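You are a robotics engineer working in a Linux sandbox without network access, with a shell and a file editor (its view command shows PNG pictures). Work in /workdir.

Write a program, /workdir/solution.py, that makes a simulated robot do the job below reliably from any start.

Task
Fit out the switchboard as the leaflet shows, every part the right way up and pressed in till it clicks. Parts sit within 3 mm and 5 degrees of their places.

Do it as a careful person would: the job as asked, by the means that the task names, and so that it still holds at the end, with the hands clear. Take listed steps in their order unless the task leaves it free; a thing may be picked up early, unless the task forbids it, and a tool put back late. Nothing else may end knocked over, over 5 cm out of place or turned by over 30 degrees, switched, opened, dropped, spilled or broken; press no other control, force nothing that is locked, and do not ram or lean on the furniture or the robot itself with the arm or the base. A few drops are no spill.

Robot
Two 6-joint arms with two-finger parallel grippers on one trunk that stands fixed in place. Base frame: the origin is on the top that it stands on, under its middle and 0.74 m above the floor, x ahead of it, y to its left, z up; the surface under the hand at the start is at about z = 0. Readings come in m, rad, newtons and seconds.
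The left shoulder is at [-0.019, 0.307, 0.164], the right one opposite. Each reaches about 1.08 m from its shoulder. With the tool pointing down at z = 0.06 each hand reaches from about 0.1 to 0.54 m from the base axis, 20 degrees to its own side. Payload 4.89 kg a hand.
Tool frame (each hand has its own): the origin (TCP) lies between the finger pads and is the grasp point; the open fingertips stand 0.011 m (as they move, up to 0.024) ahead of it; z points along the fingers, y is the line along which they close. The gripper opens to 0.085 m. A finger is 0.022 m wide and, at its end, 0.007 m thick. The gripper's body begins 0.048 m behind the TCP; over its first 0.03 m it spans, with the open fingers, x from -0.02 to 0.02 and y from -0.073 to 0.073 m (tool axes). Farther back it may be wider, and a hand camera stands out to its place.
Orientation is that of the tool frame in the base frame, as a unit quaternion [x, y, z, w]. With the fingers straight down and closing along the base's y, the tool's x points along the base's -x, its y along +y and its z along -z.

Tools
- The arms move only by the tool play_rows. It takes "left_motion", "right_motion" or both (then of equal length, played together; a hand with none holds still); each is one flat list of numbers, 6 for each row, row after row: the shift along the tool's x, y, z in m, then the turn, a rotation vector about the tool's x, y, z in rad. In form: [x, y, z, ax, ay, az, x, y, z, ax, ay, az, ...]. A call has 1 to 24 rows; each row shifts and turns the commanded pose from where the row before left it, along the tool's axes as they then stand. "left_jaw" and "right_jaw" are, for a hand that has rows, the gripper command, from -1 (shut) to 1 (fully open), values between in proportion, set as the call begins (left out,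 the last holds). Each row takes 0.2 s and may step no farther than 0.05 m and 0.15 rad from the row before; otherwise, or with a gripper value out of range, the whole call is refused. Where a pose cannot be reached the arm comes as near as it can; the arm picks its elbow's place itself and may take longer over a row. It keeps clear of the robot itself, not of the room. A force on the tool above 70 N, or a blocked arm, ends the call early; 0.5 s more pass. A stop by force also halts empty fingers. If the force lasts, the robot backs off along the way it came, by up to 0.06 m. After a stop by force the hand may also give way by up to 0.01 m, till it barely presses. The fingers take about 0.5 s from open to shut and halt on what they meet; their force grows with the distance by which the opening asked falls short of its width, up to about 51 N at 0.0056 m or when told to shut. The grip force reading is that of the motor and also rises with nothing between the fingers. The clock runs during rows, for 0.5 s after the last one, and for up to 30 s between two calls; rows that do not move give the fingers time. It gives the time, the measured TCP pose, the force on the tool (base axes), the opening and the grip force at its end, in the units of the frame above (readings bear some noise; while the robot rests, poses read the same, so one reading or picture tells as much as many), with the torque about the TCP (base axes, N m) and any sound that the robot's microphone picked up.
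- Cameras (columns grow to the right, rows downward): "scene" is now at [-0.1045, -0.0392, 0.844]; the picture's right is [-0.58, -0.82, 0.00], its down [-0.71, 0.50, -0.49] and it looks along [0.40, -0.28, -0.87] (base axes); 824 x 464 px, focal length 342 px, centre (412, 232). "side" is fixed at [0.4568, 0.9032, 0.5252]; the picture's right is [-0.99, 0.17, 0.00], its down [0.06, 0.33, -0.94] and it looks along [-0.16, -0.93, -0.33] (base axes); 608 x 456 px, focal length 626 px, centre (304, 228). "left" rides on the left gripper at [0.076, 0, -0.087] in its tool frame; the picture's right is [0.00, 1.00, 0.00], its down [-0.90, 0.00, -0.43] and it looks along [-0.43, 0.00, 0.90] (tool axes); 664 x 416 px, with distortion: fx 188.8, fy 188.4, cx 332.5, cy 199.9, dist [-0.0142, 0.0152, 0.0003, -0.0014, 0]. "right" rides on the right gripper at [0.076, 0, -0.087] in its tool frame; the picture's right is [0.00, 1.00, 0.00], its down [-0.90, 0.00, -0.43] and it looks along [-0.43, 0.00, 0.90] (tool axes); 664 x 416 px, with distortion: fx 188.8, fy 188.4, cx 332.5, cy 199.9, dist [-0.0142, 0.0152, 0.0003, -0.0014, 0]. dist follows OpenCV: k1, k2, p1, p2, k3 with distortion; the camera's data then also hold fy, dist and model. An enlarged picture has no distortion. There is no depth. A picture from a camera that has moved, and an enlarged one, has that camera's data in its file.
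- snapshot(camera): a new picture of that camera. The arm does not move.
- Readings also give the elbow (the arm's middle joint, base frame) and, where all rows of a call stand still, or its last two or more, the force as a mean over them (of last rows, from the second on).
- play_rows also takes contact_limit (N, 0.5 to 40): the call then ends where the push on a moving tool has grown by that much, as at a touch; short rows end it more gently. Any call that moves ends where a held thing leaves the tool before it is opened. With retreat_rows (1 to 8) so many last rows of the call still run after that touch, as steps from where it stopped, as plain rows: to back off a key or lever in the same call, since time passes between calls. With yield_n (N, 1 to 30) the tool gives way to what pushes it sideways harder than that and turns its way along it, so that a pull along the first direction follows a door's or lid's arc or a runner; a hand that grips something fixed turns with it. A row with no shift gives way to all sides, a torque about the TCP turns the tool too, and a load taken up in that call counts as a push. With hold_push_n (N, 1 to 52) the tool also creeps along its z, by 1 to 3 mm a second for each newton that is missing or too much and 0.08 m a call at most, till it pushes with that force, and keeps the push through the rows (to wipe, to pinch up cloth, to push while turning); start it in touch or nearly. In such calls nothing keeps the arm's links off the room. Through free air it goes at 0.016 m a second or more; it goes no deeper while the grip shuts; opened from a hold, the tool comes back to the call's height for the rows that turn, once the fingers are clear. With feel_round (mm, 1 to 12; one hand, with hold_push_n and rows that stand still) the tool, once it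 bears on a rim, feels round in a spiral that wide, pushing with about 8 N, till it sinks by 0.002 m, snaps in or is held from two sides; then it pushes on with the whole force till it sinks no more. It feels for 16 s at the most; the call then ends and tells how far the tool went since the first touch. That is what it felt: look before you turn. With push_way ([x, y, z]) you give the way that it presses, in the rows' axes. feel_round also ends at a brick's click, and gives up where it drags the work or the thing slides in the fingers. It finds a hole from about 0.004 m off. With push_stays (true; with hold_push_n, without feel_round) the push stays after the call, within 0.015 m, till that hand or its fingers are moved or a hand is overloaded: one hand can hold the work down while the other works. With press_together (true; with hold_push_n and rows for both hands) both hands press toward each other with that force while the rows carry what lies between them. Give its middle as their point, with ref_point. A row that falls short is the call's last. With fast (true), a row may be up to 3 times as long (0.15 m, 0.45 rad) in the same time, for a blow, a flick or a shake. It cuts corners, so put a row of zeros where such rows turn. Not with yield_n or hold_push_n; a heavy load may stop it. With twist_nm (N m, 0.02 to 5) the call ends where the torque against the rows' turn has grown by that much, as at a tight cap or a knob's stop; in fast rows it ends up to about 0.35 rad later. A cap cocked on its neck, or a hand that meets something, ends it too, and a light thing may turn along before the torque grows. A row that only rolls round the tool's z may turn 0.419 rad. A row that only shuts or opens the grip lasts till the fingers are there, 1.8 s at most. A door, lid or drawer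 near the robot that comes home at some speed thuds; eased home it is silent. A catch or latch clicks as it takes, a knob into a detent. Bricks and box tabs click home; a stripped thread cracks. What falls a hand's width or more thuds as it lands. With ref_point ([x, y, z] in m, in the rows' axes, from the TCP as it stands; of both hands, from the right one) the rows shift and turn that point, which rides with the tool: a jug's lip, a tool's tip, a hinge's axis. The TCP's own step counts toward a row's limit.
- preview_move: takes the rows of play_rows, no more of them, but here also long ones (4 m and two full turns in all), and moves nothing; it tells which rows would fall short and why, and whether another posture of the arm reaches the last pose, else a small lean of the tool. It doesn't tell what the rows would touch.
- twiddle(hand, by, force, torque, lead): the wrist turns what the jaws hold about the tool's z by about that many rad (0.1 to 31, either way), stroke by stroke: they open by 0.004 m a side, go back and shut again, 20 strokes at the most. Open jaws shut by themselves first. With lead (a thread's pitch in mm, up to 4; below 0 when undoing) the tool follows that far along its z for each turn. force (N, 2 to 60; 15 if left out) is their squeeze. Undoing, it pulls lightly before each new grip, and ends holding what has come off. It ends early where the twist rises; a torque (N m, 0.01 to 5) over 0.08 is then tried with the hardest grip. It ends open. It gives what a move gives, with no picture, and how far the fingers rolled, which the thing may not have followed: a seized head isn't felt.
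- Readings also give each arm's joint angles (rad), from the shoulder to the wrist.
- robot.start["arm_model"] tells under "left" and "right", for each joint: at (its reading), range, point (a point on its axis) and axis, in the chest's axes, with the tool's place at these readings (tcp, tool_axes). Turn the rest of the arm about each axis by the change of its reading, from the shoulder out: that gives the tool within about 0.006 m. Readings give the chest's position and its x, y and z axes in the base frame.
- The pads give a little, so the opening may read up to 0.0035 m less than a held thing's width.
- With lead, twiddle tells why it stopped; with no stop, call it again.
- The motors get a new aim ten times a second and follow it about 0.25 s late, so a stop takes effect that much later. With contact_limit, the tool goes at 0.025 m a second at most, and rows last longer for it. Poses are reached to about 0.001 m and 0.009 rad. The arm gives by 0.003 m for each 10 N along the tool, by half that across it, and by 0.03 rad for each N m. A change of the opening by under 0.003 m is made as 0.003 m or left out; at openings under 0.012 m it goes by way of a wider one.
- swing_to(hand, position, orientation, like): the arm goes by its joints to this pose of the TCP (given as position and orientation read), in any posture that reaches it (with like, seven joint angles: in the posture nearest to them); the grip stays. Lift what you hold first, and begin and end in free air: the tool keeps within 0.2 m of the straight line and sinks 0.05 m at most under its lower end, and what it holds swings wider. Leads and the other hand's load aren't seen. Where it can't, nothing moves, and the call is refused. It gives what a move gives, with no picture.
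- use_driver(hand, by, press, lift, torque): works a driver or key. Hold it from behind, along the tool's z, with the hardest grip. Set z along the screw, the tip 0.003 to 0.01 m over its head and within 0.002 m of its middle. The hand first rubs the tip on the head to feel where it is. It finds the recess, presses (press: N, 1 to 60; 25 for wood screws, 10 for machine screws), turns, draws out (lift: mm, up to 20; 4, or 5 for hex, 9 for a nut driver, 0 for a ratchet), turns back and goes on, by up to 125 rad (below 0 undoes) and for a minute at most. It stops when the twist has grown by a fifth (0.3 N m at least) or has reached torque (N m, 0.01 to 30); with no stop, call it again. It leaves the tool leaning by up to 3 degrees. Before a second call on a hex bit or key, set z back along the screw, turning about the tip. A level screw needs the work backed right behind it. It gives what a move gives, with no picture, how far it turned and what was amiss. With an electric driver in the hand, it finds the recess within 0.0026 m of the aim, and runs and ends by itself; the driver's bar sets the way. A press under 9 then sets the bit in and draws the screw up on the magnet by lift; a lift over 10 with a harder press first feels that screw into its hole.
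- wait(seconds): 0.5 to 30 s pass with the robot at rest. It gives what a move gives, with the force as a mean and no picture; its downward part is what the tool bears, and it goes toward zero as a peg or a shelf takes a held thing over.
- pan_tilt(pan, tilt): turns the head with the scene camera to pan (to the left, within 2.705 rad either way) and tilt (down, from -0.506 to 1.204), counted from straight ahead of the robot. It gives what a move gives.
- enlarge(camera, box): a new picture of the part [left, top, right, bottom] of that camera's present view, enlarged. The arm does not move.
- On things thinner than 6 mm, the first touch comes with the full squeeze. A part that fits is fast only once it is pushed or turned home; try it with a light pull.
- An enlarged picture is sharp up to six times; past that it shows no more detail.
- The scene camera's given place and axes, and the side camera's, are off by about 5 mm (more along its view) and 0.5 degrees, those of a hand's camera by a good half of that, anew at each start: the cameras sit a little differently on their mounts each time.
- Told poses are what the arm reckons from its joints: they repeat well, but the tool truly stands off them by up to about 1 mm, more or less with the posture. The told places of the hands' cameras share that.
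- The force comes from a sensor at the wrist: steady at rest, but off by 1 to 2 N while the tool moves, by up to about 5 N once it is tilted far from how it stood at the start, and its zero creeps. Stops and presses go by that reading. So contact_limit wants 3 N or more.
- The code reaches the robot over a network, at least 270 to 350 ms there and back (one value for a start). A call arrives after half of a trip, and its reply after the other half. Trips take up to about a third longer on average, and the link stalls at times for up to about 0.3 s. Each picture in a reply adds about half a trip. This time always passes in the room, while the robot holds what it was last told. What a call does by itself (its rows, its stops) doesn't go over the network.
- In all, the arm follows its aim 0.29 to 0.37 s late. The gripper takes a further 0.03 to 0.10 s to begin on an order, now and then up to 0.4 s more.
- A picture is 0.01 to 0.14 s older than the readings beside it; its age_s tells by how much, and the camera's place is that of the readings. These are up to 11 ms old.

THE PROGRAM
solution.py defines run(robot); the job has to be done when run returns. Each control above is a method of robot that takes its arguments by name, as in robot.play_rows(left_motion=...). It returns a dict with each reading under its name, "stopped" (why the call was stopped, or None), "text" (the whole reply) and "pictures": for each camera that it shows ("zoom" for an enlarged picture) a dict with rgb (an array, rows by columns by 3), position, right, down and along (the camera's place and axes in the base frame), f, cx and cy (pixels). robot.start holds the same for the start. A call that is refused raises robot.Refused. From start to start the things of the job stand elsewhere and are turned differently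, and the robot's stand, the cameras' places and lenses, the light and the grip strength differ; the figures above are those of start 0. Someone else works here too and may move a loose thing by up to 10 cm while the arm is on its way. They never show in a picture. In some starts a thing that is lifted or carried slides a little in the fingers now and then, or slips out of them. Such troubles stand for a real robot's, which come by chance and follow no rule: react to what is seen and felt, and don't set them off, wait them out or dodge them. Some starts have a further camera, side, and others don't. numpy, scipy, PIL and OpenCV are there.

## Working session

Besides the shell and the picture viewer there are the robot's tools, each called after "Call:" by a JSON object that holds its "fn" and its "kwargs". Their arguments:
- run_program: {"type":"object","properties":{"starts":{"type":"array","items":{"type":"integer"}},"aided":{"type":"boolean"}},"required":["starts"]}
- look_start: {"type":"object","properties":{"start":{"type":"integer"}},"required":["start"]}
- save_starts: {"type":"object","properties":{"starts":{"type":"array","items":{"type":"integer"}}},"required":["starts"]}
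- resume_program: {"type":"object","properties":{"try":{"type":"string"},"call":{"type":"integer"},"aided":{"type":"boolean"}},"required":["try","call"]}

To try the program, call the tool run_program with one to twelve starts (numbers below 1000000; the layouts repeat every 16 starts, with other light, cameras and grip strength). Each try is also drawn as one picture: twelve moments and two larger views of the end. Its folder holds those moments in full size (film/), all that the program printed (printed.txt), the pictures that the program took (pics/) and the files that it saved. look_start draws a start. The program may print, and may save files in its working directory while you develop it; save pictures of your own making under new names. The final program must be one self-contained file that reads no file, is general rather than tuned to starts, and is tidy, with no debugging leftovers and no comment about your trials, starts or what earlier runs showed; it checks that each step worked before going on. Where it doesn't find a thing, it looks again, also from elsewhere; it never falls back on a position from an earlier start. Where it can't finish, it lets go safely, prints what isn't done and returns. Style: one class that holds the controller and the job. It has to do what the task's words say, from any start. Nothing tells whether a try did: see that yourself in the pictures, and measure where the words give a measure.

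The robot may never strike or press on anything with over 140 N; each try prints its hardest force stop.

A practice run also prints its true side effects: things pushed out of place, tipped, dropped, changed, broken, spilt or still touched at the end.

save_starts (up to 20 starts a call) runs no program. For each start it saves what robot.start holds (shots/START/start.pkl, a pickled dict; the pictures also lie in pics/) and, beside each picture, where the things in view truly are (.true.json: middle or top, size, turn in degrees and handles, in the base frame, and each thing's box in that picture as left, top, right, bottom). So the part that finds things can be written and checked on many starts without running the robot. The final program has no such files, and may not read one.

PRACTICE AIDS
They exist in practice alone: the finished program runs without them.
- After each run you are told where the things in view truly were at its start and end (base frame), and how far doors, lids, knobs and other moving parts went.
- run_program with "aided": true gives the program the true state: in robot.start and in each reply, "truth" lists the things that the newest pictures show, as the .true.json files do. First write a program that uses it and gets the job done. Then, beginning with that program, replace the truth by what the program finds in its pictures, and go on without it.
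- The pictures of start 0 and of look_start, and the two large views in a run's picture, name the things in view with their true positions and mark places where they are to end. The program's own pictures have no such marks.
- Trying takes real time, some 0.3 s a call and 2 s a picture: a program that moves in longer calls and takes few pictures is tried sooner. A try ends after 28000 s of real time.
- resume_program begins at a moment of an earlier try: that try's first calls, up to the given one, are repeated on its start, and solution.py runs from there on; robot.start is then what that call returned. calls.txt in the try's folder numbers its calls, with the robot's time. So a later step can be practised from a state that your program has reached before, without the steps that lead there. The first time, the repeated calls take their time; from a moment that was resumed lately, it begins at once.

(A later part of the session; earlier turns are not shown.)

```bash
cd /workdir/dev; cat detect.py paths.py
```

```text
# ---------------------------------------------------------- finding things

SHIFT_X, SHIFT_Y, SHIFT_Z, TURN_X, TURN_Y, TURN_Z = np.eye(6)
WORK_AREA = np.array([(0.0, -1.1), (0.62, 0.2)])
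LEAST_MERIT = 0.2
LEAST_EVIDENCE = 0.58
REST_TOP = 21.6


def log_colours(image):
    logs = np.log(image + 6)
    return np.dstack([logs.mean(-1), logs[..., 0] - logs[..., 1], logs[..., 2] - logs[..., 1]])


def pixel_grid(view):
    return np.dstack(np.meshgrid(*map(np.arange, view.image.shape[1::-1])))


def table_tint(views):
    """The commonest tint on the work area, which is the table's."""
    tints = []
    for view in views:
        ground = back_project(view, pixel_grid(view), 0)[..., :2]
        inside = ((ground > WORK_AREA[0]) & (ground < WORK_AREA[1])).all(-1)
        tints.append(cv2.GaussianBlur(log_colours(view.image), (0, 0), 2)[inside][::5, 1:])
    counts, *steps = np.histogram2d(*np.vstack(tints).T, bins=120, range=[(-0.6, 0.6)] * 2)
    peak = np.unravel_index(cv2.GaussianBlur(counts, (0, 0), 1.5).argmax(), counts.shape)
    return np.array([step[index] + 0.005 for step, index in zip(steps, peak)])


def paint_map(view, tint):
    """Each pixel's log colour, less that of the table near it."""
    colours = log_colours(cv2.GaussianBlur(view.image, (0, 0), 0.7))
    smooth = cv2.GaussianBlur(colours, (0, 0), 2)
    table = (np.linalg.norm(smooth[..., 1:] - tint, axis=-1) < 0.05).astype(np.float32)
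    sums = cv2.resize(np.dstack([colours[..., 0] * table, table]), None, fx=1 / 8, fy=1 / 8,
                      interpolation=cv2.INTER_AREA)
    sums = cv2.GaussianBlur(sums, (0, 0), 4) + 0.01 * sums.mean((0, 1)) + 1e-9
    brightness = cv2.resize(sums[..., 0] / sums[..., 1], table.shape[::-1])
    return (colours - np.dstack([brightness, np.broadcast_to(tint, (*table.shape, 2))])).astype(np.float32)


def paint_share(paints, name):
    """For each pixel, the odds that it shows this paint rather than the table or anything else."""
    paint = np.array(PAINTS[name], np.float32)
    chroma = 0.06 + 0.25 * np.linalg.norm(paint[1:] - PAINTS['grey'][1:])
    own = np.exp(-0.5 * (((paints - paint) / (0.25, chroma, chroma)) ** 2).sum(-1))
    table = np.exp(-0.5 * ((paints / (0.3, 0.05, 0.05)) ** 2).sum(-1))
    return (own / (own + table + 0.08)).astype(np.float32)


def fill(canvas, corners, value):
    cv2.fillPoly(canvas, [np.rint(corners * 16).astype(np.int32)], value, cv2.LINE_8, 4)


def stencil(kind, yaw, pitch):
    """Weights that reward the face's paint on the face, and fine it around the face and in its windows."""
    half = int(np.hypot(*kind.size[:2]) / 2 / pitch) + 5
    face, plain = np.zeros((2, 6 * half + 3, 6 * half + 3), np.float32)
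    turn = flat(0, 0, 0, yaw)
    for index, mark in enumerate(kind.marks):
        corners = apply(turn, mark.corners)[:, :2] * (3, -3) / pitch + 3 * half + 1
        if index == 0 or mark.paint == 'table':
            fill(face, corners, float(index == 0))
        fill(plain, corners, float(index == 0))
    ring = cv2.dilate(face, cv2.getStructuringElement(cv2.MORPH_ELLIPSE, (19, 19))) - face
    weights = plain / plain.sum() - ring / ring.sum()
    return 9 * cv2.resize(weights, (2 * half + 1,) * 2, interpolation=cv2.INTER_AREA)


def rough_places(view, paints, kind):
    """Upright poses at which the view shows this kind's outline in its paint, the likeliest first."""
    height = kind.marks[0].corners[0, 2] + (REST_TOP * MM if kind.family == 'plug' else 0)
    pitch = np.clip(kind.size[:2].max() / 30, 1.3 * MM, 4 * MM)
    ground = back_project(view, pixel_grid(view)[::15, ::15], height).reshape(-1, 3)[:, :2]
    low, high = np.maximum(ground.min(0), WORK_AREA[0]), np.minimum(ground.max(0), WORK_AREA[1])
    if (high - low < 10 * pitch).any():
        return []
    xs, ys = np.arange(low[0], high[0], pitch), np.arange(high[1], low[1], -pitch)
    pixels = project(view, np.dstack([*np.meshgrid(xs, ys), np.full((len(ys), len(xs)), height)]))
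    share = cv2.GaussianBlur(paint_share(paints, kind.marks[0].paint), (0, 0),
                             0.3 * pitch * view.f / (view.pose[2, 3] - height))
    share = cv2.remap(share, pixels.astype(np.float32), None, cv2.INTER_LINEAR)
    lopsided = len(kind.marks) > 1 and kind.turns == 2
    span = 1 if kind.family == 'knob' else 90 if kind.turns == 4 else 360 if lopsided else 180
    yaws = np.radians(np.arange(0, span, 10 if kind.size[0] < 0.1 else 5) - 90)
    scores = np.array([cv2.filter2D(share, -1, stencil(kind, yaw, pitch), borderType=cv2.BORDER_CONSTANT)
                       for yaw in yaws])
    best = scores.max(0)
    reach = int(kind.size[:2].min() / pitch) | 1
    rows, columns = np.nonzero((best > 0.27) & (best == cv2.dilate(best, np.ones((reach, reach)))))
    found = [Record(score=best[row, column],
                    pose=flat(xs[column], ys[row], height - kind.marks[0].corners[0, 2],
                              yaws[scores[:, row, column].argmax()]))
             for row, column in zip(rows, columns)]
    return sorted(found, key=lambda place: -place.score)


def likeness(view, kind, pose, solids=()):
    """How well the marks on a face agree with the picture, from -1 to 1; None if too little shows."""
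    outlines = [project(view, apply(pose, mark.corners)) for mark in kind.marks]
    size = np.array(view.image.shape[1::-1])
    low, high = (np.clip(bound, 0, size).astype(int) for bound in (outlines[0].min(0), outlines[0].max(0) + 1))
    if (high - low < 8).any():
        return None
    drawn = np.full((*(high - low)[::-1], 3), PAINTS[kind.marks[0].paint], np.float32)
    face = np.zeros(drawn.shape[:2], np.uint8)
    middle = kind.marks[0].corners.mean(0)
    inset = middle + (kind.marks[0].corners - middle) * (1 - 4.5 * MM / kind.size)
    fill(face, project(view, apply(pose, inset)) - low, 1)
    for mark, corners in zip(kind.marks[1:], outlines[1:]):
        fill(drawn, corners - low, PAINTS[mark.paint])
    rows, columns = np.nonzero(face)
    level = Record(**{**vars(view), 'pose': inverse(pose) @ view.pose})
    points = apply(pose, back_project(level, np.c_[columns, rows] + low, middle[2]))
    clear = ~hidden(points, view.pose[:3, 3], list(solids) + view.solids, MM)
    if clear.sum() < 0.4 * cv2.contourArea(outlines[0].astype(np.float32)):
        return None
    blur = max(1.0, 0.4 * MM * view.f / np.linalg.norm(pose[:3, 3] - view.pose[:3, 3]))
    seen = log_colours(view.image[low[1]:high[1], low[0]:high[0]])
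    pair = [cv2.GaussianBlur(image, (0, 0), sigma)[rows[clear], columns[clear]]
            for image, sigma in ((drawn, np.hypot(blur, 0.6)), (seen, 0.7 * blur))]
    slopes = np.c_[np.ones(clear.sum()), rows[clear], columns[clear]]
    pair = [(values - slopes @ np.linalg.lstsq(slopes, values, rcond=None)[0]).ravel() for values in pair]
    return float(unit(pair[0]) @ unit(pair[1]))


def evidence(view, kind, fit):
    """How much speaks for a fit: the share of its edges that show, and the marks on its face."""
    alike = likeness(view, kind, fit.pose) if len(kind.marks) > 1 else None
    return fit.support + max(alike or 0, 0) / 2


def level_moves(kind, extent, turn):
    """Moves in a part's own plane, in steps that its edges can tell apart."""
    step = max(0.4 * MM, extent / 10)
    ranges = [(SHIFT_X, extent, step), (SHIFT_Y, extent, step)]
    if kind.family != 'knob':
        ranges.append((TURN_Z, turn, max(2 * step / kind.size[:2].max(), turn / 6)))
    return move_grid(*ranges)


def fit_level(views, kind, pose, extent, turn, solids=(), lift=0.3 * MM):
    """Fit a part that lies level within this extent and turn of a pose."""
    for share in (1, 0.3) if extent > 3 * MM else (1,):
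        pose = search_pose(views[0], kind, pose, solids, level_moves(kind, extent * share, turn * share))
    if lift > 0.5 * MM:
        moves = move_grid(*[(way, 2 * lift, 0.4 * MM) for way in (SHIFT_X, SHIFT_Y, SHIFT_Z)])
        pose = search_pose(views[0], kind, pose, solids, moves)
    spin = 1e-5 if kind.family == 'knob' else 0.05
    grain = max(1.0, 1.5e3 * np.linalg.norm(pose[:3, 3] - views[0].pose[:3, 3]) / views[0].f)
    return refine_pose(views, kind, pose, (3 * MM, 3 * MM, lift, 1e-4, 1e-4, spin), solids,
                       np.array([0.9, 0.6, 0.45, 0.4]) * grain)


def recognise(view, name, place):
    """Fit a kind at a rough place, turn it the way its marks lie and rate the result."""
    kind = KINDS[name]
    extent, turn = (3 * MM, 0.12) if kind.size[0] < 0.1 else (7 * MM, 0.06)
    fit = fit_level([view], kind, place.pose, extent, turn)
    alike = 0.7
    if len(kind.marks) > 1:
        ways = [fit.pose @ flat(0, 0, 0, 2 * np.pi * way / kind.turns) for way in range(kind.turns)]
        rates = [likeness(view, kind, way) or 0 for way in ways]
        fit, alike = fit_level([view], kind, ways[np.argmax(rates)], extent / 3, turn / 3), max(rates)
    return Record(name=name, pose=fit.pose, merit=max(alike, 0) * np.sqrt(place.score * fit.support))


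def footprint(thing, grow=0.0):
    size = KINDS[thing.name].size[:2] + 2 * grow
    return tuple(thing.pose[:2, 3] / MM), tuple(size / MM), np.degrees(yaw_of(thing.pose))


def overlap(first, second):
    return cv2.rotatedRectangleIntersection(first, second)[0] != cv2.INTERSECT_NONE


def find_things(views, tint, names, solids=()):
    """The things of this list of names that stand in the views and not behind the solids, the surest first."""
    found = []
    for view in views:
        paints = paint_map(view, tint)
        for name in set(names):
            kind = KINDS[name]
            places = [place for place in rough_places(view, paints, kind)
                      if not hidden(apply(place.pose, [kind.size * EZ]), view.pose[:3, 3], solids)[0]]
            most = names.count(name) + 3 * (kind.size[0] < 0.1)
            found += [recognise(view, name, place) for place in places[:most]]
    kept, missing = [], list(names)
    for thing in sorted(found, key=lambda thing: -thing.merit):
        if thing.merit > LEAST_MERIT and thing.name in missing and not any(
                overlap(footprint(thing, -4 * MM), footprint(other, -4 * MM)) for other in kept):
            kept.append(thing)
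            missing.remove(thing.name)
    return kept


# ------------------------------------------------------- the arm and its hand

ARM_BASE = np.array([0.06, -0.42])
CAMERA_TILT = np.radians(25.5)
TOLD_MOUNT = np.array([[0, -np.cos(CAMERA_TILT), -np.sin(CAMERA_TILT), 0.0765], [1, 0, 0, 0],
                       [0, -np.sin(CAMERA_TILT), np.cos(CAMERA_TILT), -0.0874], [0, 0, 0, 1]])
FULL_OPENING = 0.085
FINGER_WIDTH = 0.022
CLEAR_RADIUS = 0.27
CAMERA_BOX = (0.04, -0.03, -0.125, 0.1, 0.03, -0.075)
# Balls on the hand (middle, radius) that the robot keeps off the axes of its upper arm and its base.
HAND_BALLS = np.array([(0, 0, -0.097, 0.157), (0.071, 0, -0.108, 0.116), (0, 0.027, 0, 0.108), (0, -0.027, 0, 0.108)])


def pointing_down(position, heading, lean=0.0):
    """A tool pose with its camera toward the heading; a positive lean raises the camera."""
    return flat(*position, heading) @ rigid(turn=(np.pi, 0, 0)) @ rigid(turn=(0, lean, 0))


def raised(pose, height):
    return rigid((0, 0, height)) @ pose


def outward(pose, distance):
    """The pose shifted away from the arm's base."""
    return rigid(distance * unit(np.r_[pose[:2, 3] - ARM_BASE, 0])) @ pose


def tip_reach(opening):
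    """How far ahead of the TCP the fingertips stand at this opening."""
    return 0.011 + 0.057 * (np.sqrt(1 - (opening / 0.114 - 0.103) ** 2) - 0.767)


def finger_boxes(opening):
    """The fingers and the gripper's body in the tool frame."""
    gap, tip = opening / 2, tip_reach(opening)
    boxes = [(-0.04, -0.045, -0.14, 0.04, 0.045, -0.06), (-0.02, -0.072, -0.1, 0.02, 0.072, -0.05)]
    for side in (1, -1):
        for half, thick, front, back in ((0.011, 0.0075, 0, 0.018), (0.012, 0.015, 0.018, 0.041),
                                         (0.016, 0.031, 0.041, 0.075)):
            near, far = sorted((side * gap, side * (gap + thick)))
            boxes.append((-half, near, tip - back, half, far, tip - front))
    return np.array(boxes)


def straight(start, end, stride=0.045, swing=0.14):
    """Poses along a straight move, without its start."""
    shift, turn = end[:3, 3] - start[:3, 3], twist(inverse(start) @ end)[3:]
    count = int(np.ceil(max(np.linalg.norm(shift) / stride, np.linalg.norm(turn) / swing, 1)))
    return [rigid(shift * share) @ start @ rigid(turn=turn * share) for share in np.arange(1, count + 1) / count]


def bearing(points):
    return np.arctan2(points[..., 1] - ARM_BASE[1], points[..., 0] - ARM_BASE[0])


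def shoulder_angle(wrist):
    return bearing(wrist) - np.arcsin(min(1, 0.134 / np.linalg.norm(wrist[:2] - ARM_BASE)))


def attitude(pose):
    """A tool's lean, and its heading from its bearing, counted so that the last joint never wraps."""
    axis = np.cross(-EZ, pose[:3, 2])
    lean = unit(axis) * np.arctan2(np.linalg.norm(axis), -pose[2, 2])
    wrist = pose[:3, 3] - 0.242 * pose[:3, 2]
    shoulder = shoulder_angle(wrist)
    heading = shoulder + (yaw_of(rigid(turn=-lean) @ pose) - shoulder) % (2 * np.pi)
    return np.r_[lean, heading - bearing(pose[:3, 3])]


def winding(start, end):
    """How far the hand turns about the vertical between two poses."""
    return abs(attitude(end)[3] + bearing(end[:3, 3]) - attitude(start)[3] - bearing(start[:3, 3]))


def detour(start, end, margin):
    """Poses from one pose to another that keep the arm a margin from folding up, without the start."""
    shares = np.linspace(0, 1, 200)[:, None]
    points = (1 - shares) * start[:3, 3] + shares * end[:3, 3]
    ring = ARM_BASE[0] + np.sqrt(np.maximum(CLEAR_RADIUS ** 2 - (points[:, 1] - ARM_BASE[1]) ** 2, 0))
    ramp = np.minimum(shares, 1 - shares)[:, 0] * np.linalg.norm(end[:2, 3] - start[:2, 3])
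    points[:, 0] += np.clip(ring - points[:, 0], 0, 2 * ramp)
    angles = (1 - shares) * attitude(start) + shares * attitude(end)
    angles[:, 3] += bearing(points)
    steps = np.maximum(np.linalg.norm(np.diff(points, axis=0), axis=1) / 0.044,
                       np.linalg.norm(np.diff(angles, axis=0), axis=1) / 0.135)
    covered = np.r_[0, np.cumsum(steps + 1e-9)]
    marks = np.linspace(0, covered[-1], int(covered[-1]) + 2)[1:]
    states = np.array([np.interp(marks, covered, column) for column in np.c_[points, angles].T]).T
    poses = [rigid(state[:3], state[3:6]) @ pointing_down((0, 0, 0), state[6]) for state in states]
    for index in range(len(poses) - 1):
        for _ in range(int(2 * margin / 0.005) + 4):
            if arm_margin(poses[index]) > margin:
                break
            poses[index] = outward(poses[index], 0.005)
    return [pose for before, after in zip([start] + poses, poses) for pose in straight(before, after, 0.049, 0.149)]


def route(start, end, height, margin):
    """Poses that rise to a height, cross over and come down on the end pose."""
    up, over = (raised(pose, max(0, height - pose[2, 3])) for pose in (start, end))
    return ((straight(start, up) if up[2, 3] > start[2, 3] else []) + detour(up, over, margin)
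            + (straight(over, end) if over[2, 3] > end[2, 3] else []))


def rows_between(poses):
    return [float(number) for before, after in zip(poses, poses[1:]) for number in twist(inverse(before) @ after)]


def arm_margin(pose):
    """How far the arm is, at this tool pose, from folding onto itself or winding its wrist to the end."""
    shoulder = np.r_[ARM_BASE, 0.163]
    wrist = pose[:3, 3] - 0.242 * pose[:3, 2]
    out, side = flat(0, 0, 0, shoulder_angle(wrist))[:3, :2].T
    link = unit(np.cross(pose[:3, 2], side))
    forearm_end = wrist - 0.1 * link - shoulder
    span = np.hypot(forearm_end @ out, forearm_end[2])
    slant = np.arctan2(forearm_end @ out, forearm_end[2]) - np.arccos(min(1, (0.027 + span ** 2) / (0.85 * span)))
    upper_arm = np.sin(slant) * out + np.cos(slant) * EZ
    balls = apply(pose, HAND_BALLS[:, :3]) - shoulder
    gaps = [np.linalg.norm(points - np.outer(np.maximum(points @ axis, 0), axis), axis=1) - HAND_BALLS[:, 3]
            for points, axis in ((balls - 0.134 * side, upper_arm), (balls, -EZ))]
    return min(span - 0.154, np.min(gaps), 0.2 * (3.05 - np.arccos(np.clip(-pose[:3, 0] @ link, -1, 1))))


def column_margin(pose):
    """The arm's least margin on the way down to a pose."""
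    return min(arm_margin(raised(pose, lift)) for lift in np.linspace(0, max(0.125 - pose[2, 3], 0.03), 4))


def hand_points(opening):
    """Points all through the fingers, the gripper and its camera, in the tool frame."""
    clouds = []
    for box in np.vstack([finger_boxes(opening), CAMERA_BOX]):
        step = 3 * MM if box[5] > 0 else 12 * MM
        axes = [np.linspace(low, high, int((high - low) / step) + 2) for low, high in box.reshape(2, 3).T]
        clouds.append(np.stack(np.meshgrid(*axes), -1).reshape(-1, 3))
    return np.vstack(clouds)


def headroom(points, solids, margin):
    """How far points can sink before they meet the table or one of these level solids."""
    room = points[:, 2].min()
    for pose, boxes in solids:
        local = apply(inverse(pose), points)
        for box in boxes:
            over = ((local[:, :2] > box[:2] - margin) & (local[:, :2] < box[3:5] + margin)).all(1)
            room = min(room, local[over, 2].min(initial=np.inf) - box[5])
    return room


def bounds(thing):
    """The level block that holds a thing, however it lies."""
    along = thing.pose[:2, np.abs(thing.pose[2, :3]).argmin()]
    level = flat(*thing.pose[:2, 3], 0, np.arctan2(along[1], along[0]))
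    corners = surroundings(KINDS[thing.name], inverse(level) @ thing.pose, 0)
    return level, np.r_[corners.min(0), corners.max(0)][None]


def make_grip(point, heading, lean, width, beyond=0, cost=0):
    """A way to hold a part: the tool's pose in its frame, with the fingertips so far beyond a point (mm)."""
    point = np.array(point) * MM
    pose = pointing_down(point, np.radians(heading), np.radians(lean))
    pose = pose @ rigid((0, 0, beyond * MM - tip_reach(width * MM)))
    return Record(pose=pose, point=point, width=width * MM, opening=(width + 9) * MM,
                  cost=cost + (lean / 20) ** 2 * (2 if lean < 0 else 1),
                  label=(heading, lean, *point[:2] / MM))


def askew(grip, skew, roll):
    """A hold at a slant (degrees) to the part's sides, good enough to shift it."""
    turn = np.radians(skew * EZ + roll * np.cross(EZ, grip.pose[:3, 1]))
    return Record(**{**vars(grip), 'pose': rigid(grip.point, turn) @ rigid(-grip.point) @ grip.pose,
                     'opening': grip.opening + 0.4 * MM * (abs(skew) + abs(roll)),
                     'label': (*grip.label, skew, roll),
                     'cost': grip.cost + abs(skew) / 6 + abs(roll) / 3})


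def grips_for(name):
    kind = KINDS[name]
    width, length, _ = kind.size / MM
    leans = (0, 8, 16, 24, 32, 40, 48, 56, -8, -16, -24)
    if kind.family == 'module':
        return [grip for lean in leans for way in (0, 180) for grip in (
            make_grip((max(0, 14 - width / 2), 0, 26), way, lean, length, 8),
            make_grip((0, 0, 26), way + 90, lean, width, 2.5, cost=1.5),
            make_grip((0, -12, 26), way + 90, lean, width, 2.5, cost=4))]
    if name == 'grid frame':
        return [make_grip((0, 25, 12), way, lean, UNIT + 1.5, 8) for lean in (0, 8, -8) for way in (90, 270)]
    if name == 'cover plate':
        return [make_grip((UNIT, 0, 9), way, lean, 14, 5 - abs(lean) / 8) for lean in (0, 8, 16, -8) for way in (0, 180)]
    if kind.family == 'knob':
        return [make_grip((0, 0, 8), way, lean, width, 4) for lean in (0, 8, 16) for way in range(0, 360, 45)]
    return [make_grip((0, 0, 0.85 * kind.marks[0].corners[0, 2] / MM - 4.5), way + turn, lean, span, 4)
            for lean in leans for way in (0, 180) for turn, span in ((0, length), (90, width))]


def box_corners(low, high):
    return np.stack(np.meshgrid(*zip(low, high)), -1).reshape(-1, 3)


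def surroundings(kind, pose, margin):
    """The corners of a part's bounds, grown sideways by a margin."""
    half = kind.size[:2] / 2 + margin
    return apply(pose, box_corners((*-half, -PIN_LENGTH * MM * (kind.family == 'plug')), (*half, kind.size[2])))


def solve_mount(views, box):
    """Fit the hand camera's true place on the tool, and the box's pose, to views of the box."""
    kind = KINDS['box']
    spread = np.r_[[3 * MM] * 3, [0.008] * 3, 0.02, 0.02, 0.5 * MM, 0.05, [0.35 * MM] * 3 * len(views)]

    def arrange(state):
        for view, slack in zip(views, state[10:].reshape(-1, 3)):
            view.pose = rigid(slack) @ view.tool @ TOLD_MOUNT @ rigid(state[:3], state[3:6])
        return box @ flat(*state[6:10])

    def residuals(state):
        pose = arrange(state)
        return np.concatenate([state / spread] + [
            edge_errors(view, seen, pose) * seen.scale * np.sqrt(seen.weight) for view, seen in matches])

    state = np.zeros(len(spread))
    moves = move_grid((SHIFT_X, 9 * MM, 0.75 * MM), (SHIFT_Y, 9 * MM, 0.75 * MM), (SHIFT_Z, 6 * MM, 1.5 * MM),
                      (TURN_Z, 0.024, 0.008))
    poses = [search_pose(view, kind, box, (), moves) for view in views]
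    for reach in (1.5, 2.5, 1.2, 0.8):
        matches = [(view, match_edges(view, kind, pose, (), reach * MM)) for view, pose in zip(views, poses)]
        state = least_squares(residuals, state, loss='cauchy', f_scale=0.7, x_scale=spread).x
        poses = [arrange(state)] * len(views)
    support = min(refine_pose([view], kind, poses[0], [1e-5] * 6, reaches=(0.8,)).support for view in views)
    return Record(mount=TOLD_MOUNT @ rigid(state[:3], state[3:6]), box=poses[0], support=support)


def in_hand(view):
    """A view as it stands in the tool's frame."""
    back = inverse(view.tool)
    return Record(**{**vars(view), 'pose': back @ view.pose,
                     'solids': [(back @ pose, boxes) for pose, boxes in view.solids]})


def fit_held(views, held, widely=False):
    """Fit a part's pose in the tool's frame near its last one or, after a slide, widely."""
    views, grip = [in_hand(view) for view in views], held.grip
    axes, pivot = grip.pose[:3, :3].T, apply(grip.pose, (0, 0, tip_reach(grip.width) - 4 * MM))
    closing = np.abs(axes[1]) > 0.7
    spread = np.r_[np.where(closing, 0.6 * MM, 1.5 * MM), np.where(closing, 0.03, 0.012)]
    near = refine_pose(views, held.kind, held.pose, spread)
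    if not widely:
        return near
    step = MM / np.clip(held.kind.size[:2].max() / 2, 0.025, 0.06)
    moves = move_grid(*[(np.r_[axis, 0, 0, 0], extent, MM) for axis, extent in zip(axes, (5 * MM, 0, 6 * MM))],
                      *[(np.r_[np.cross(pivot, axis), axis], extent, step)
                        for axis, extent in zip(axes, (0.08, 0.16, 0.05))])
    fits = [refine_pose(views, held.kind, start, 2 * spread, reaches=(1.6, 1.2, 0.9, 0.6, 0.4, 0.35))
            for view in views for start in search_poses(view, held.kind, held.pose, (), moves, 0.5 * MM, 6)]
    wide = max(fits, key=lambda fit: fit.support)
    return wide if wide.support > near.support + 0.03 else near


def assembly(steps):
    """One edge model of the parts of these steps in their seats, or of the bare box."""
    placed = [(step.kind, step.shift) for step in steps] or [(KINDS['box'], np.zeros(3))]
    return Record(edges=np.vstack([kind.edges + np.r_[shift, np.zeros(12)] for kind, shift in placed]),
                  inner=np.vstack([kind.inner + np.tile(shift, 2) for kind, shift in placed]))
```

```bash
cd /workdir/dev; sed -n 1,330p job.py
```

```text
# ------------------------------------------------------------------ the job

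# The box and its board, the plugs' rest, the leaflet and the wall on the right, in the box's frame.
FIXTURES = np.array([*KINDS['box'].inner, block(0, 0, 280, 176, 0, 10), block(0, 114, 168, 40, 0, REST_TOP),
                     block(0, 300, 400, 200, 0, 300), block(700, 0, 200, 2000, 0, 1000)])
GIVE = 0.45 * MM
SWEEPS = ((0.3, np.pi / 2, (-0.88, -0.66, -0.44, -0.22, 0.0)), (0.33, -np.pi / 2, (-0.78, -0.55, -0.33, -0.11)))
LEFT_PARK = (0.35, 0.38, 0.42)
RIGHT_PARK = pointing_down((0.3, -0.15, 0.3), np.pi)
# Heading, lean, offset and height of the hand for the pictures of the box.
BOX_OVERVIEW = (180, 25, (0.03, 0), 0.26)
BOX_CLOSE_UPS = ((270, 0, (0.04, 0.02), 0.2), (180, 25, (0.03, 0), 0.19), (90, 0, (0.04, -0.02), 0.17))
# Plates pass under the arm's shoulder at this height, and go along the rows in a lane further out.
PLATE_HEIGHT = 0.069
LANE_OFFSET, LANE_HEIGHT = 0.07, 0.085
LEAST_MARGIN = 8 * MM
TRIES = 12
HARDEST_PRESS, HARDEST_GRIPPED_PUSH = 55, 22


def require(condition, trouble):
    if not condition:
        raise RuntimeError(trouble)


class SwitchboardFitter:
    """Fits out the switchboard with the right hand, guided by that hand's camera."""

    def __init__(self, robot):
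        self.robot = robot
        self.state = robot.start
        self.chance = np.random.default_rng(0)
        self.drift = np.zeros(3)
        self.aim = self.told_pose()
        self.mount = TOLD_MOUNT
        self.tint = self.box = self.held = self.placed = None
        self.steps, self.fitted, self.things = leaflet(), [], []
        self.sweeps = self.setbacks = 0
        self.snapped = False

    # ---- the job

    def fit_out(self):
        try:
            self.set_up()
            for step in self.steps:
                self.fit(step)
        except (RuntimeError, LookupError, self.robot.Refused) as trouble:
            print(f'Giving up: {trouble}.')
        self.withdraw()
        undone = [step.name for step in self.steps[len(self.fitted):]]
        print('Not fitted: ' + ', '.join(undone) if undone else 'Every part is fitted.')

    def set_up(self):
        """Clear the left hand away, find the box, calibrate the camera on it and find the parts."""
        self.park_left()
        self.move(raised(self.aim, max(0.34 - self.aim[2, 3], 0.01)))
        for _ in range(4):
            try:
                views = self.sweep()
                self.tint = table_tint(views)
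                self.calibrate(views)
                self.take_stock(views)
                return
            except RuntimeError as trouble:
                print(f'Setting up: {trouble}.')
                self.note('TROUBLE', trouble)
        raise LookupError('the box could not be measured')

    def fit(self, step):
        goal = self.box @ rigid(step.shift)
        self.snapped = False
        for self.setbacks in range(TRIES):
            self.note('==', len(self.fitted), step.name)
            try:
                if self.setbacks:
                    self.recover()
                if not (self.held or self.placed):
                    self.fetch(step.name, goal)
                if self.held:
                    self.insert(step, goal)
                self.press_home(step, goal)
                self.fitted.append(step)
                self.save(f'{len(self.fitted):02d}')
                return
            except (RuntimeError, self.robot.Refused) as trouble:
                print(f'{step.name}: {trouble}.')
                self.note('TROUBLE', trouble)
        raise RuntimeError(f'the {step.name} would not go in')

    def recover(self):
        """Get the hand clear after a mishap, and put down what it can't fit as it holds it."""
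        self.play([self.aim], may_stop=True)
        if self.held and not self.holds():
            self.held, self.placed = None, self.held
        if not self.held:
            self.play([self.aim], max(self.state['right_opening'] + 4 * MM, 0.02), may_stop=True)
        plate = self.held and self.held.kind.family == 'plate'
        height = PLATE_HEIGHT - self.held_pose()[2, 3] if plate else self.travel_height(self.aim) - self.aim[2, 3]
        self.shift(max(height, 0) * EZ, may_stop=True)
        if self.held:
            self.held.mishaps += 1
            if self.held.mishaps > 2:
                self.put_aside()

    def withdraw(self):
        """Put down what is still held and take the hand away."""
        try:
            if self.held and self.holds():
                self.put_aside()
            self.travel(RIGHT_PARK)
        except (RuntimeError, self.robot.Refused) as trouble:
            print(f'While withdrawing: {trouble}.')
            if self.held:
                self.shift((0, 0, -self.aim[2, 3]), 4 * MM, may_stop=True, contact_limit=5)
                self.play([self.aim], self.held.grip.opening, may_stop=True)
            self.shift((0, 0, 0.08), may_stop=True)

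    # ---- moving

    def told_pose(self, hand='right'):
        turn = Rotation.from_quat(self.state[hand + '_orientation']).as_rotvec()
        return rigid(self.state[hand + '_position'] + self.drift, turn)

    def held_pose(self):
        return self.aim @ self.held.pose

    def holds(self):
        return self.state['right_opening'] > self.held.grip.width / 2

    def play(self, poses, opening=None, may_stop=False, **options):
        """Take the right hand through these poses. Tells whether it got there, where a stop is allowed."""
        if opening is not None:
            options['right_jaw'] = float(np.clip(2 * opening / FULL_OPENING - 1, -1, 1))
        for first in range(0, len(poses), 24):
            batch, load = poses[first:first + 24], np.linalg.norm(self.state['right_ft_force'])
            self.state = self.robot.play_rows(right_motion=rows_between([self.aim, *batch]), **options)
            self.snapped |= 'snap' in self.state['text'].partition('heard')[2]
            told, stopped = self.told_pose(), self.state['stopped'] or ''
            miss = twist(inverse(batch[-1]) @ told)
            self.note('play', len(batch), options, 'miss', miss * 1e3, 'F', self.state['right_ft_force'], 'open', self.state['right_opening'], self.state['text'].split('head pan')[-1].partition('\n')[2].replace('\n', ' | '))
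            give = max(load, np.linalg.norm(self.state['right_ft_force'])) * GIVE
            self.aim = batch[-1]
            if stopped or np.linalg.norm(miss[:3]) > 3 * MM + give or np.linalg.norm(miss[3:]) > 0.025 + 5 * give:
                self.note('TEXT', stopped, '|', self.state['text'].split('time')[0][:300])
                self.aim = told
                if "row's line" in stopped:
                    nearest = min(batch, key=lambda pose: np.linalg.norm(pose[:3, 3] - told[:3, 3]))
                    self.aim = rigid(told[:3, 3] - nearest[:3, 3]) @ nearest
                require(may_stop, 'the hand was stopped' if stopped else 'the hand fell short')
                return False
        return True

    def shift(self, way, stride=0.045, **options):
        return self.play(straight(self.aim, rigid(way) @ self.aim, stride), **options)

    def move(self, target, **options):
        return self.play(straight(self.aim, target), **options)

    def route_to(self, target):
        """A route over everything on the table that the arm can follow to a pose, or None."""
        for margin in (0.02, 0.04, 0.07):
            way = route(self.aim, target, self.travel_height(target), margin)
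            some = way[::-int(np.ceil(len(way) / 24))][::-1]
            text = self.robot.preview_move(right_motion=rows_between([self.aim, *some]))['text']
            if 'short' not in text:
                return way
            self.note('preview', margin, len(some), text[:250])
        return None

    def travel(self, target, opening=None):
        for may_stop in (True, False):
            way = self.route_to(target) or route(self.aim, target, self.travel_height(target), 0.07)
            if self.play(way, opening, may_stop):
                break
            require(not self.state['stopped'], 'the hand was stopped on its way')

    def travel_height(self, target):
        """The height at which the hand, and what it holds, clears everything on the table."""
        points = hand_points(FULL_OPENING / 2)
        if self.held:
            points = np.vstack([points, surroundings(self.held.kind, self.held.pose, 0)])
        hang = -min((points @ pose[2, :3]).min() for pose in (self.aim, target))
        tops = [step.shift[2] + step.kind.size[2] for step in self.fitted]
        if self.placed:
            step = self.steps[len(self.fitted)]
            tops.append(step.shift[2] + step.kind.size[2] + step.catch)
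        return max([0.07] + tops) + hang + 0.012

    def park_left(self):
        start = self.told_pose('left')
        up = raised(start, LEFT_PARK[2] - start[2, 3])
        poses = [start, *straight(start, up), *straight(up, rigid(LEFT_PARK - up[:3, 3]) @ up)]
        for first in range(0, len(poses) - 1, 24):
            self.state = self.robot.play_rows(left_motion=rows_between(poses[first:first + 25]))

    # ---- looking

    def look(self, points=None):
        """An enlarged picture from the hand camera that holds these points, or all that lies ahead."""
        box = (166, 15, 498, 223)
        if points is not None:
            pixels = project(Record(pose=self.aim @ self.mount, f=188.8, centre=(332, 200)), points)
            low, high = np.maximum(pixels.min(0), (90, 0)), np.minimum(pixels.max(0), (574, 330))
            half = np.array([1.6, 1]) * max((high - low)[0] / 3.2, (high - low)[1] / 2, 40)
            middle = np.clip((low + high) / 2, half, (664, 416) - half)
            box = np.r_[middle - half, middle + half]
        picture = self.robot.enlarge(camera='right', box=[int(round(side)) for side in box])['pictures']['zoom']
        axes = Rotation.from_matrix(np.c_[picture['right'], picture['down'], picture['along']])
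        tool = rigid(picture['position'], axes.as_rotvec()) @ inverse(TOLD_MOUNT)
        tool[:3, 3] = (tool[:3, 3] + self.state['right_position']) / 2 + self.drift
        if np.linalg.norm(twist(inverse(self.aim) @ tool)[3:]) > 0.012:
            self.aim = tool
        self.aim = rigid(tool[:3, 3] - self.aim[:3, 3]) @ self.aim
        return Record(image=cv2.GaussianBlur(picture['rgb'].astype(np.float32), (0, 0), 0.8), f=picture['f'],
                      centre=np.array([picture['cx'], picture['cy']]), tool=tool, pose=tool @ self.mount,
                      solids=[(tool, finger_boxes(self.state['right_opening']))])

    def sweep(self):
        """Pictures of the whole work area, each time from somewhere else."""
        x, heading, line = SWEEPS[self.sweeps % 2]
        jitter = self.chance.uniform(-0.03, 0.03, 3) * (self.sweeps > 1)
        self.sweeps += 1
        views = []
        for y in line if self.aim[1, 3] < ARM_BASE[1] else line[::-1]:
            self.travel(pointing_down(jitter + (x, y, 0.3), heading), FULL_OPENING)
            views.append(self.look())
            self.show('sweep', views[-1])
        return views

    def calibrate(self, views):
        """Find the box in the views, look at it from all round, and fit it and the camera's mount to that."""
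        def spot(views):
            boxes = [thing for thing in find_things(views, self.tint, ['box', 'cover plate']) if thing.name == 'box']
            require(boxes, 'the box is not to be seen')
            return boxes[0].pose @ flat(0, 0, 0, np.pi * (boxes[0].pose[0, 1] < 0))

        def look(box, heading, lean, offset, height, margin=0.025):
            self.travel(pointing_down((*(box[:2, 3] + offset), height), np.radians(heading), np.radians(lean)))
            return self.look(surroundings(KINDS['box'], box, margin))

        close = [look(spot(views), *BOX_OVERVIEW, 0.09)]
        box = spot(close)
        close += [look(box, *stand) for stand in BOX_CLOSE_UPS]
        fit = solve_mount(close, box)
        self.note('mount', twist(inverse(TOLD_MOUNT) @ fit.mount) * 1e3, 'box', twist(fit.box) * 1e3, fit.support)
        for view in close: self.show('box', view, (KINDS['box'], fit.box))
        require(fit.support > 0.4, 'the pictures of the box do not agree')
        self.mount, self.box = fit.mount, fit.box
        for view in views:
            view.pose = view.tool @ self.mount

    def take_stock(self, views):
        """Find the parts that are not fitted yet."""
        names = [step.name for step in self.steps[len(self.fitted):]]
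        board = [(self.box, block(0, 0, 244, 144, 0, 66)[None])]
        self.things = find_things(views, self.tint, names, board)
        for thing in self.things:
            kind = KINDS[thing.name]
            if kind.turns == 1:
                turn = yaw_of(inverse(thing.pose) @ self.box)
                thing.pose = thing.pose @ flat(0, 0, 0, turn - wrap(turn, np.pi) * (kind.family != 'knob'))
        for thing in self.things: self.note('found', thing.name, thing.pose[:3, 3] * 1e3, round(np.degrees(yaw_of(thing.pose))), round(thing.merit, 2))
        self.note('stock', len(self.things), 'of', len(names))

    def find(self, name):
        """The loose parts of a kind; where none is known, the table is looked over again."""
        views = []
        for _ in range(3):
            if all(thing.name != name for thing in self.things):
                views += self.sweep()
                self.take_stock(views)
        things = [thing for thing in self.things if thing.name == name]
        if not things:
            raise LookupError(f'no {name} is to be seen')
        return things

    def anchor(self, view, solids=()):
        """Shift a view, and the hand's reckoned place, so that the switchboard lies where it is known to."""
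        board = assembly(self.fitted)
        moves = move_grid(*[(way, 2.4 * MM, 0.4 * MM) for way in (SHIFT_X, SHIFT_Y, SHIFT_Z)])
        starts = [self.box, *search_poses(view, board, self.box, solids, moves, most=2)]
        fit = max((refine_pose([view], board, start, [1 * MM] * 3 + [1e-4] * 3, solids, (1.1, 0.8, 0.6, 0.4), self.box)
                   for start in starts), key=lambda fit: fit.support)
        drift = np.clip(self.drift + (self.box - fit.pose)[:3, 3] * (fit.support > 0.35), -3 * MM, 3 * MM)
        back, self.drift = rigid(drift - self.drift), drift
        self.note('anchor', back[:3, 3] * 1e3, drift * 1e3, round(fit.support, 2), round(fit.count))
        view.pose, view.tool, self.aim = back @ view.pose, back @ view.tool, back @ self.aim
        view.solids = [(back @ pose, boxes) for pose, boxes in view.solids]

    def stands_round(self, point):
        """Poses from which the hand camera looks down on a point from different sides."""
        for heading, lean in ((90, 0), (180, 25), (270, 0)):
            pose = pointing_down((0, 0, 0), np.radians(heading), np.radians(lean))
            camera = pose @ self.mount
            pose[:3, 3] = point - camera[:3, 3] - 0.33 * camera[:3, 2]
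            while arm_margin(pose) < 0.04 and np.linalg.norm(pose[:2, 3] - ARM_BASE) < 0.45:
                pose = outward(pose, 0.01)
            if not self.shortfall(pose, FULL_OPENING, 0.02):
                yield pose

    def sight_held(self, *others):
        """Measure how the held part lies in the fingers, in a picture that also shows its other poses."""
        held = self.held
        require(self.holds(), 'it slipped out of the fingers')

        def look():
            poses = (self.held_pose(), *others)
            return self.look(np.vstack([surroundings(held.kind, pose, 20 * MM) for pose in poses]))

        view = look()
        fit = fit_held([view], held)
        if fit.support < held.support - 0.08:
            self.note('doubt', round(fit.support, 2))
            self.shift((0.008, 0.008, 0.012))
            aside = look()
            self.show('aside', aside)
            self.shift((-0.008, -0.008, -0.012))
            view = look()
            fit = fit_held([view, aside], held, widely=True)
        self.note('held', twist(held.grip.pose @ fit.pose) * 1e3, round(fit.support, 2), round(fit.count))
        if not others: self.show('held', view, (held.kind, view.tool @ fit.pose))
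        require(fit.support > 0.35, 'it is not seen to lie well in the fingers')
        held.pose, held.support = fit.pose, fit.support
        return view

    def sight_over(self, goal):
        """Where the held part is, by a picture that shows it together with the switchboard."""
```

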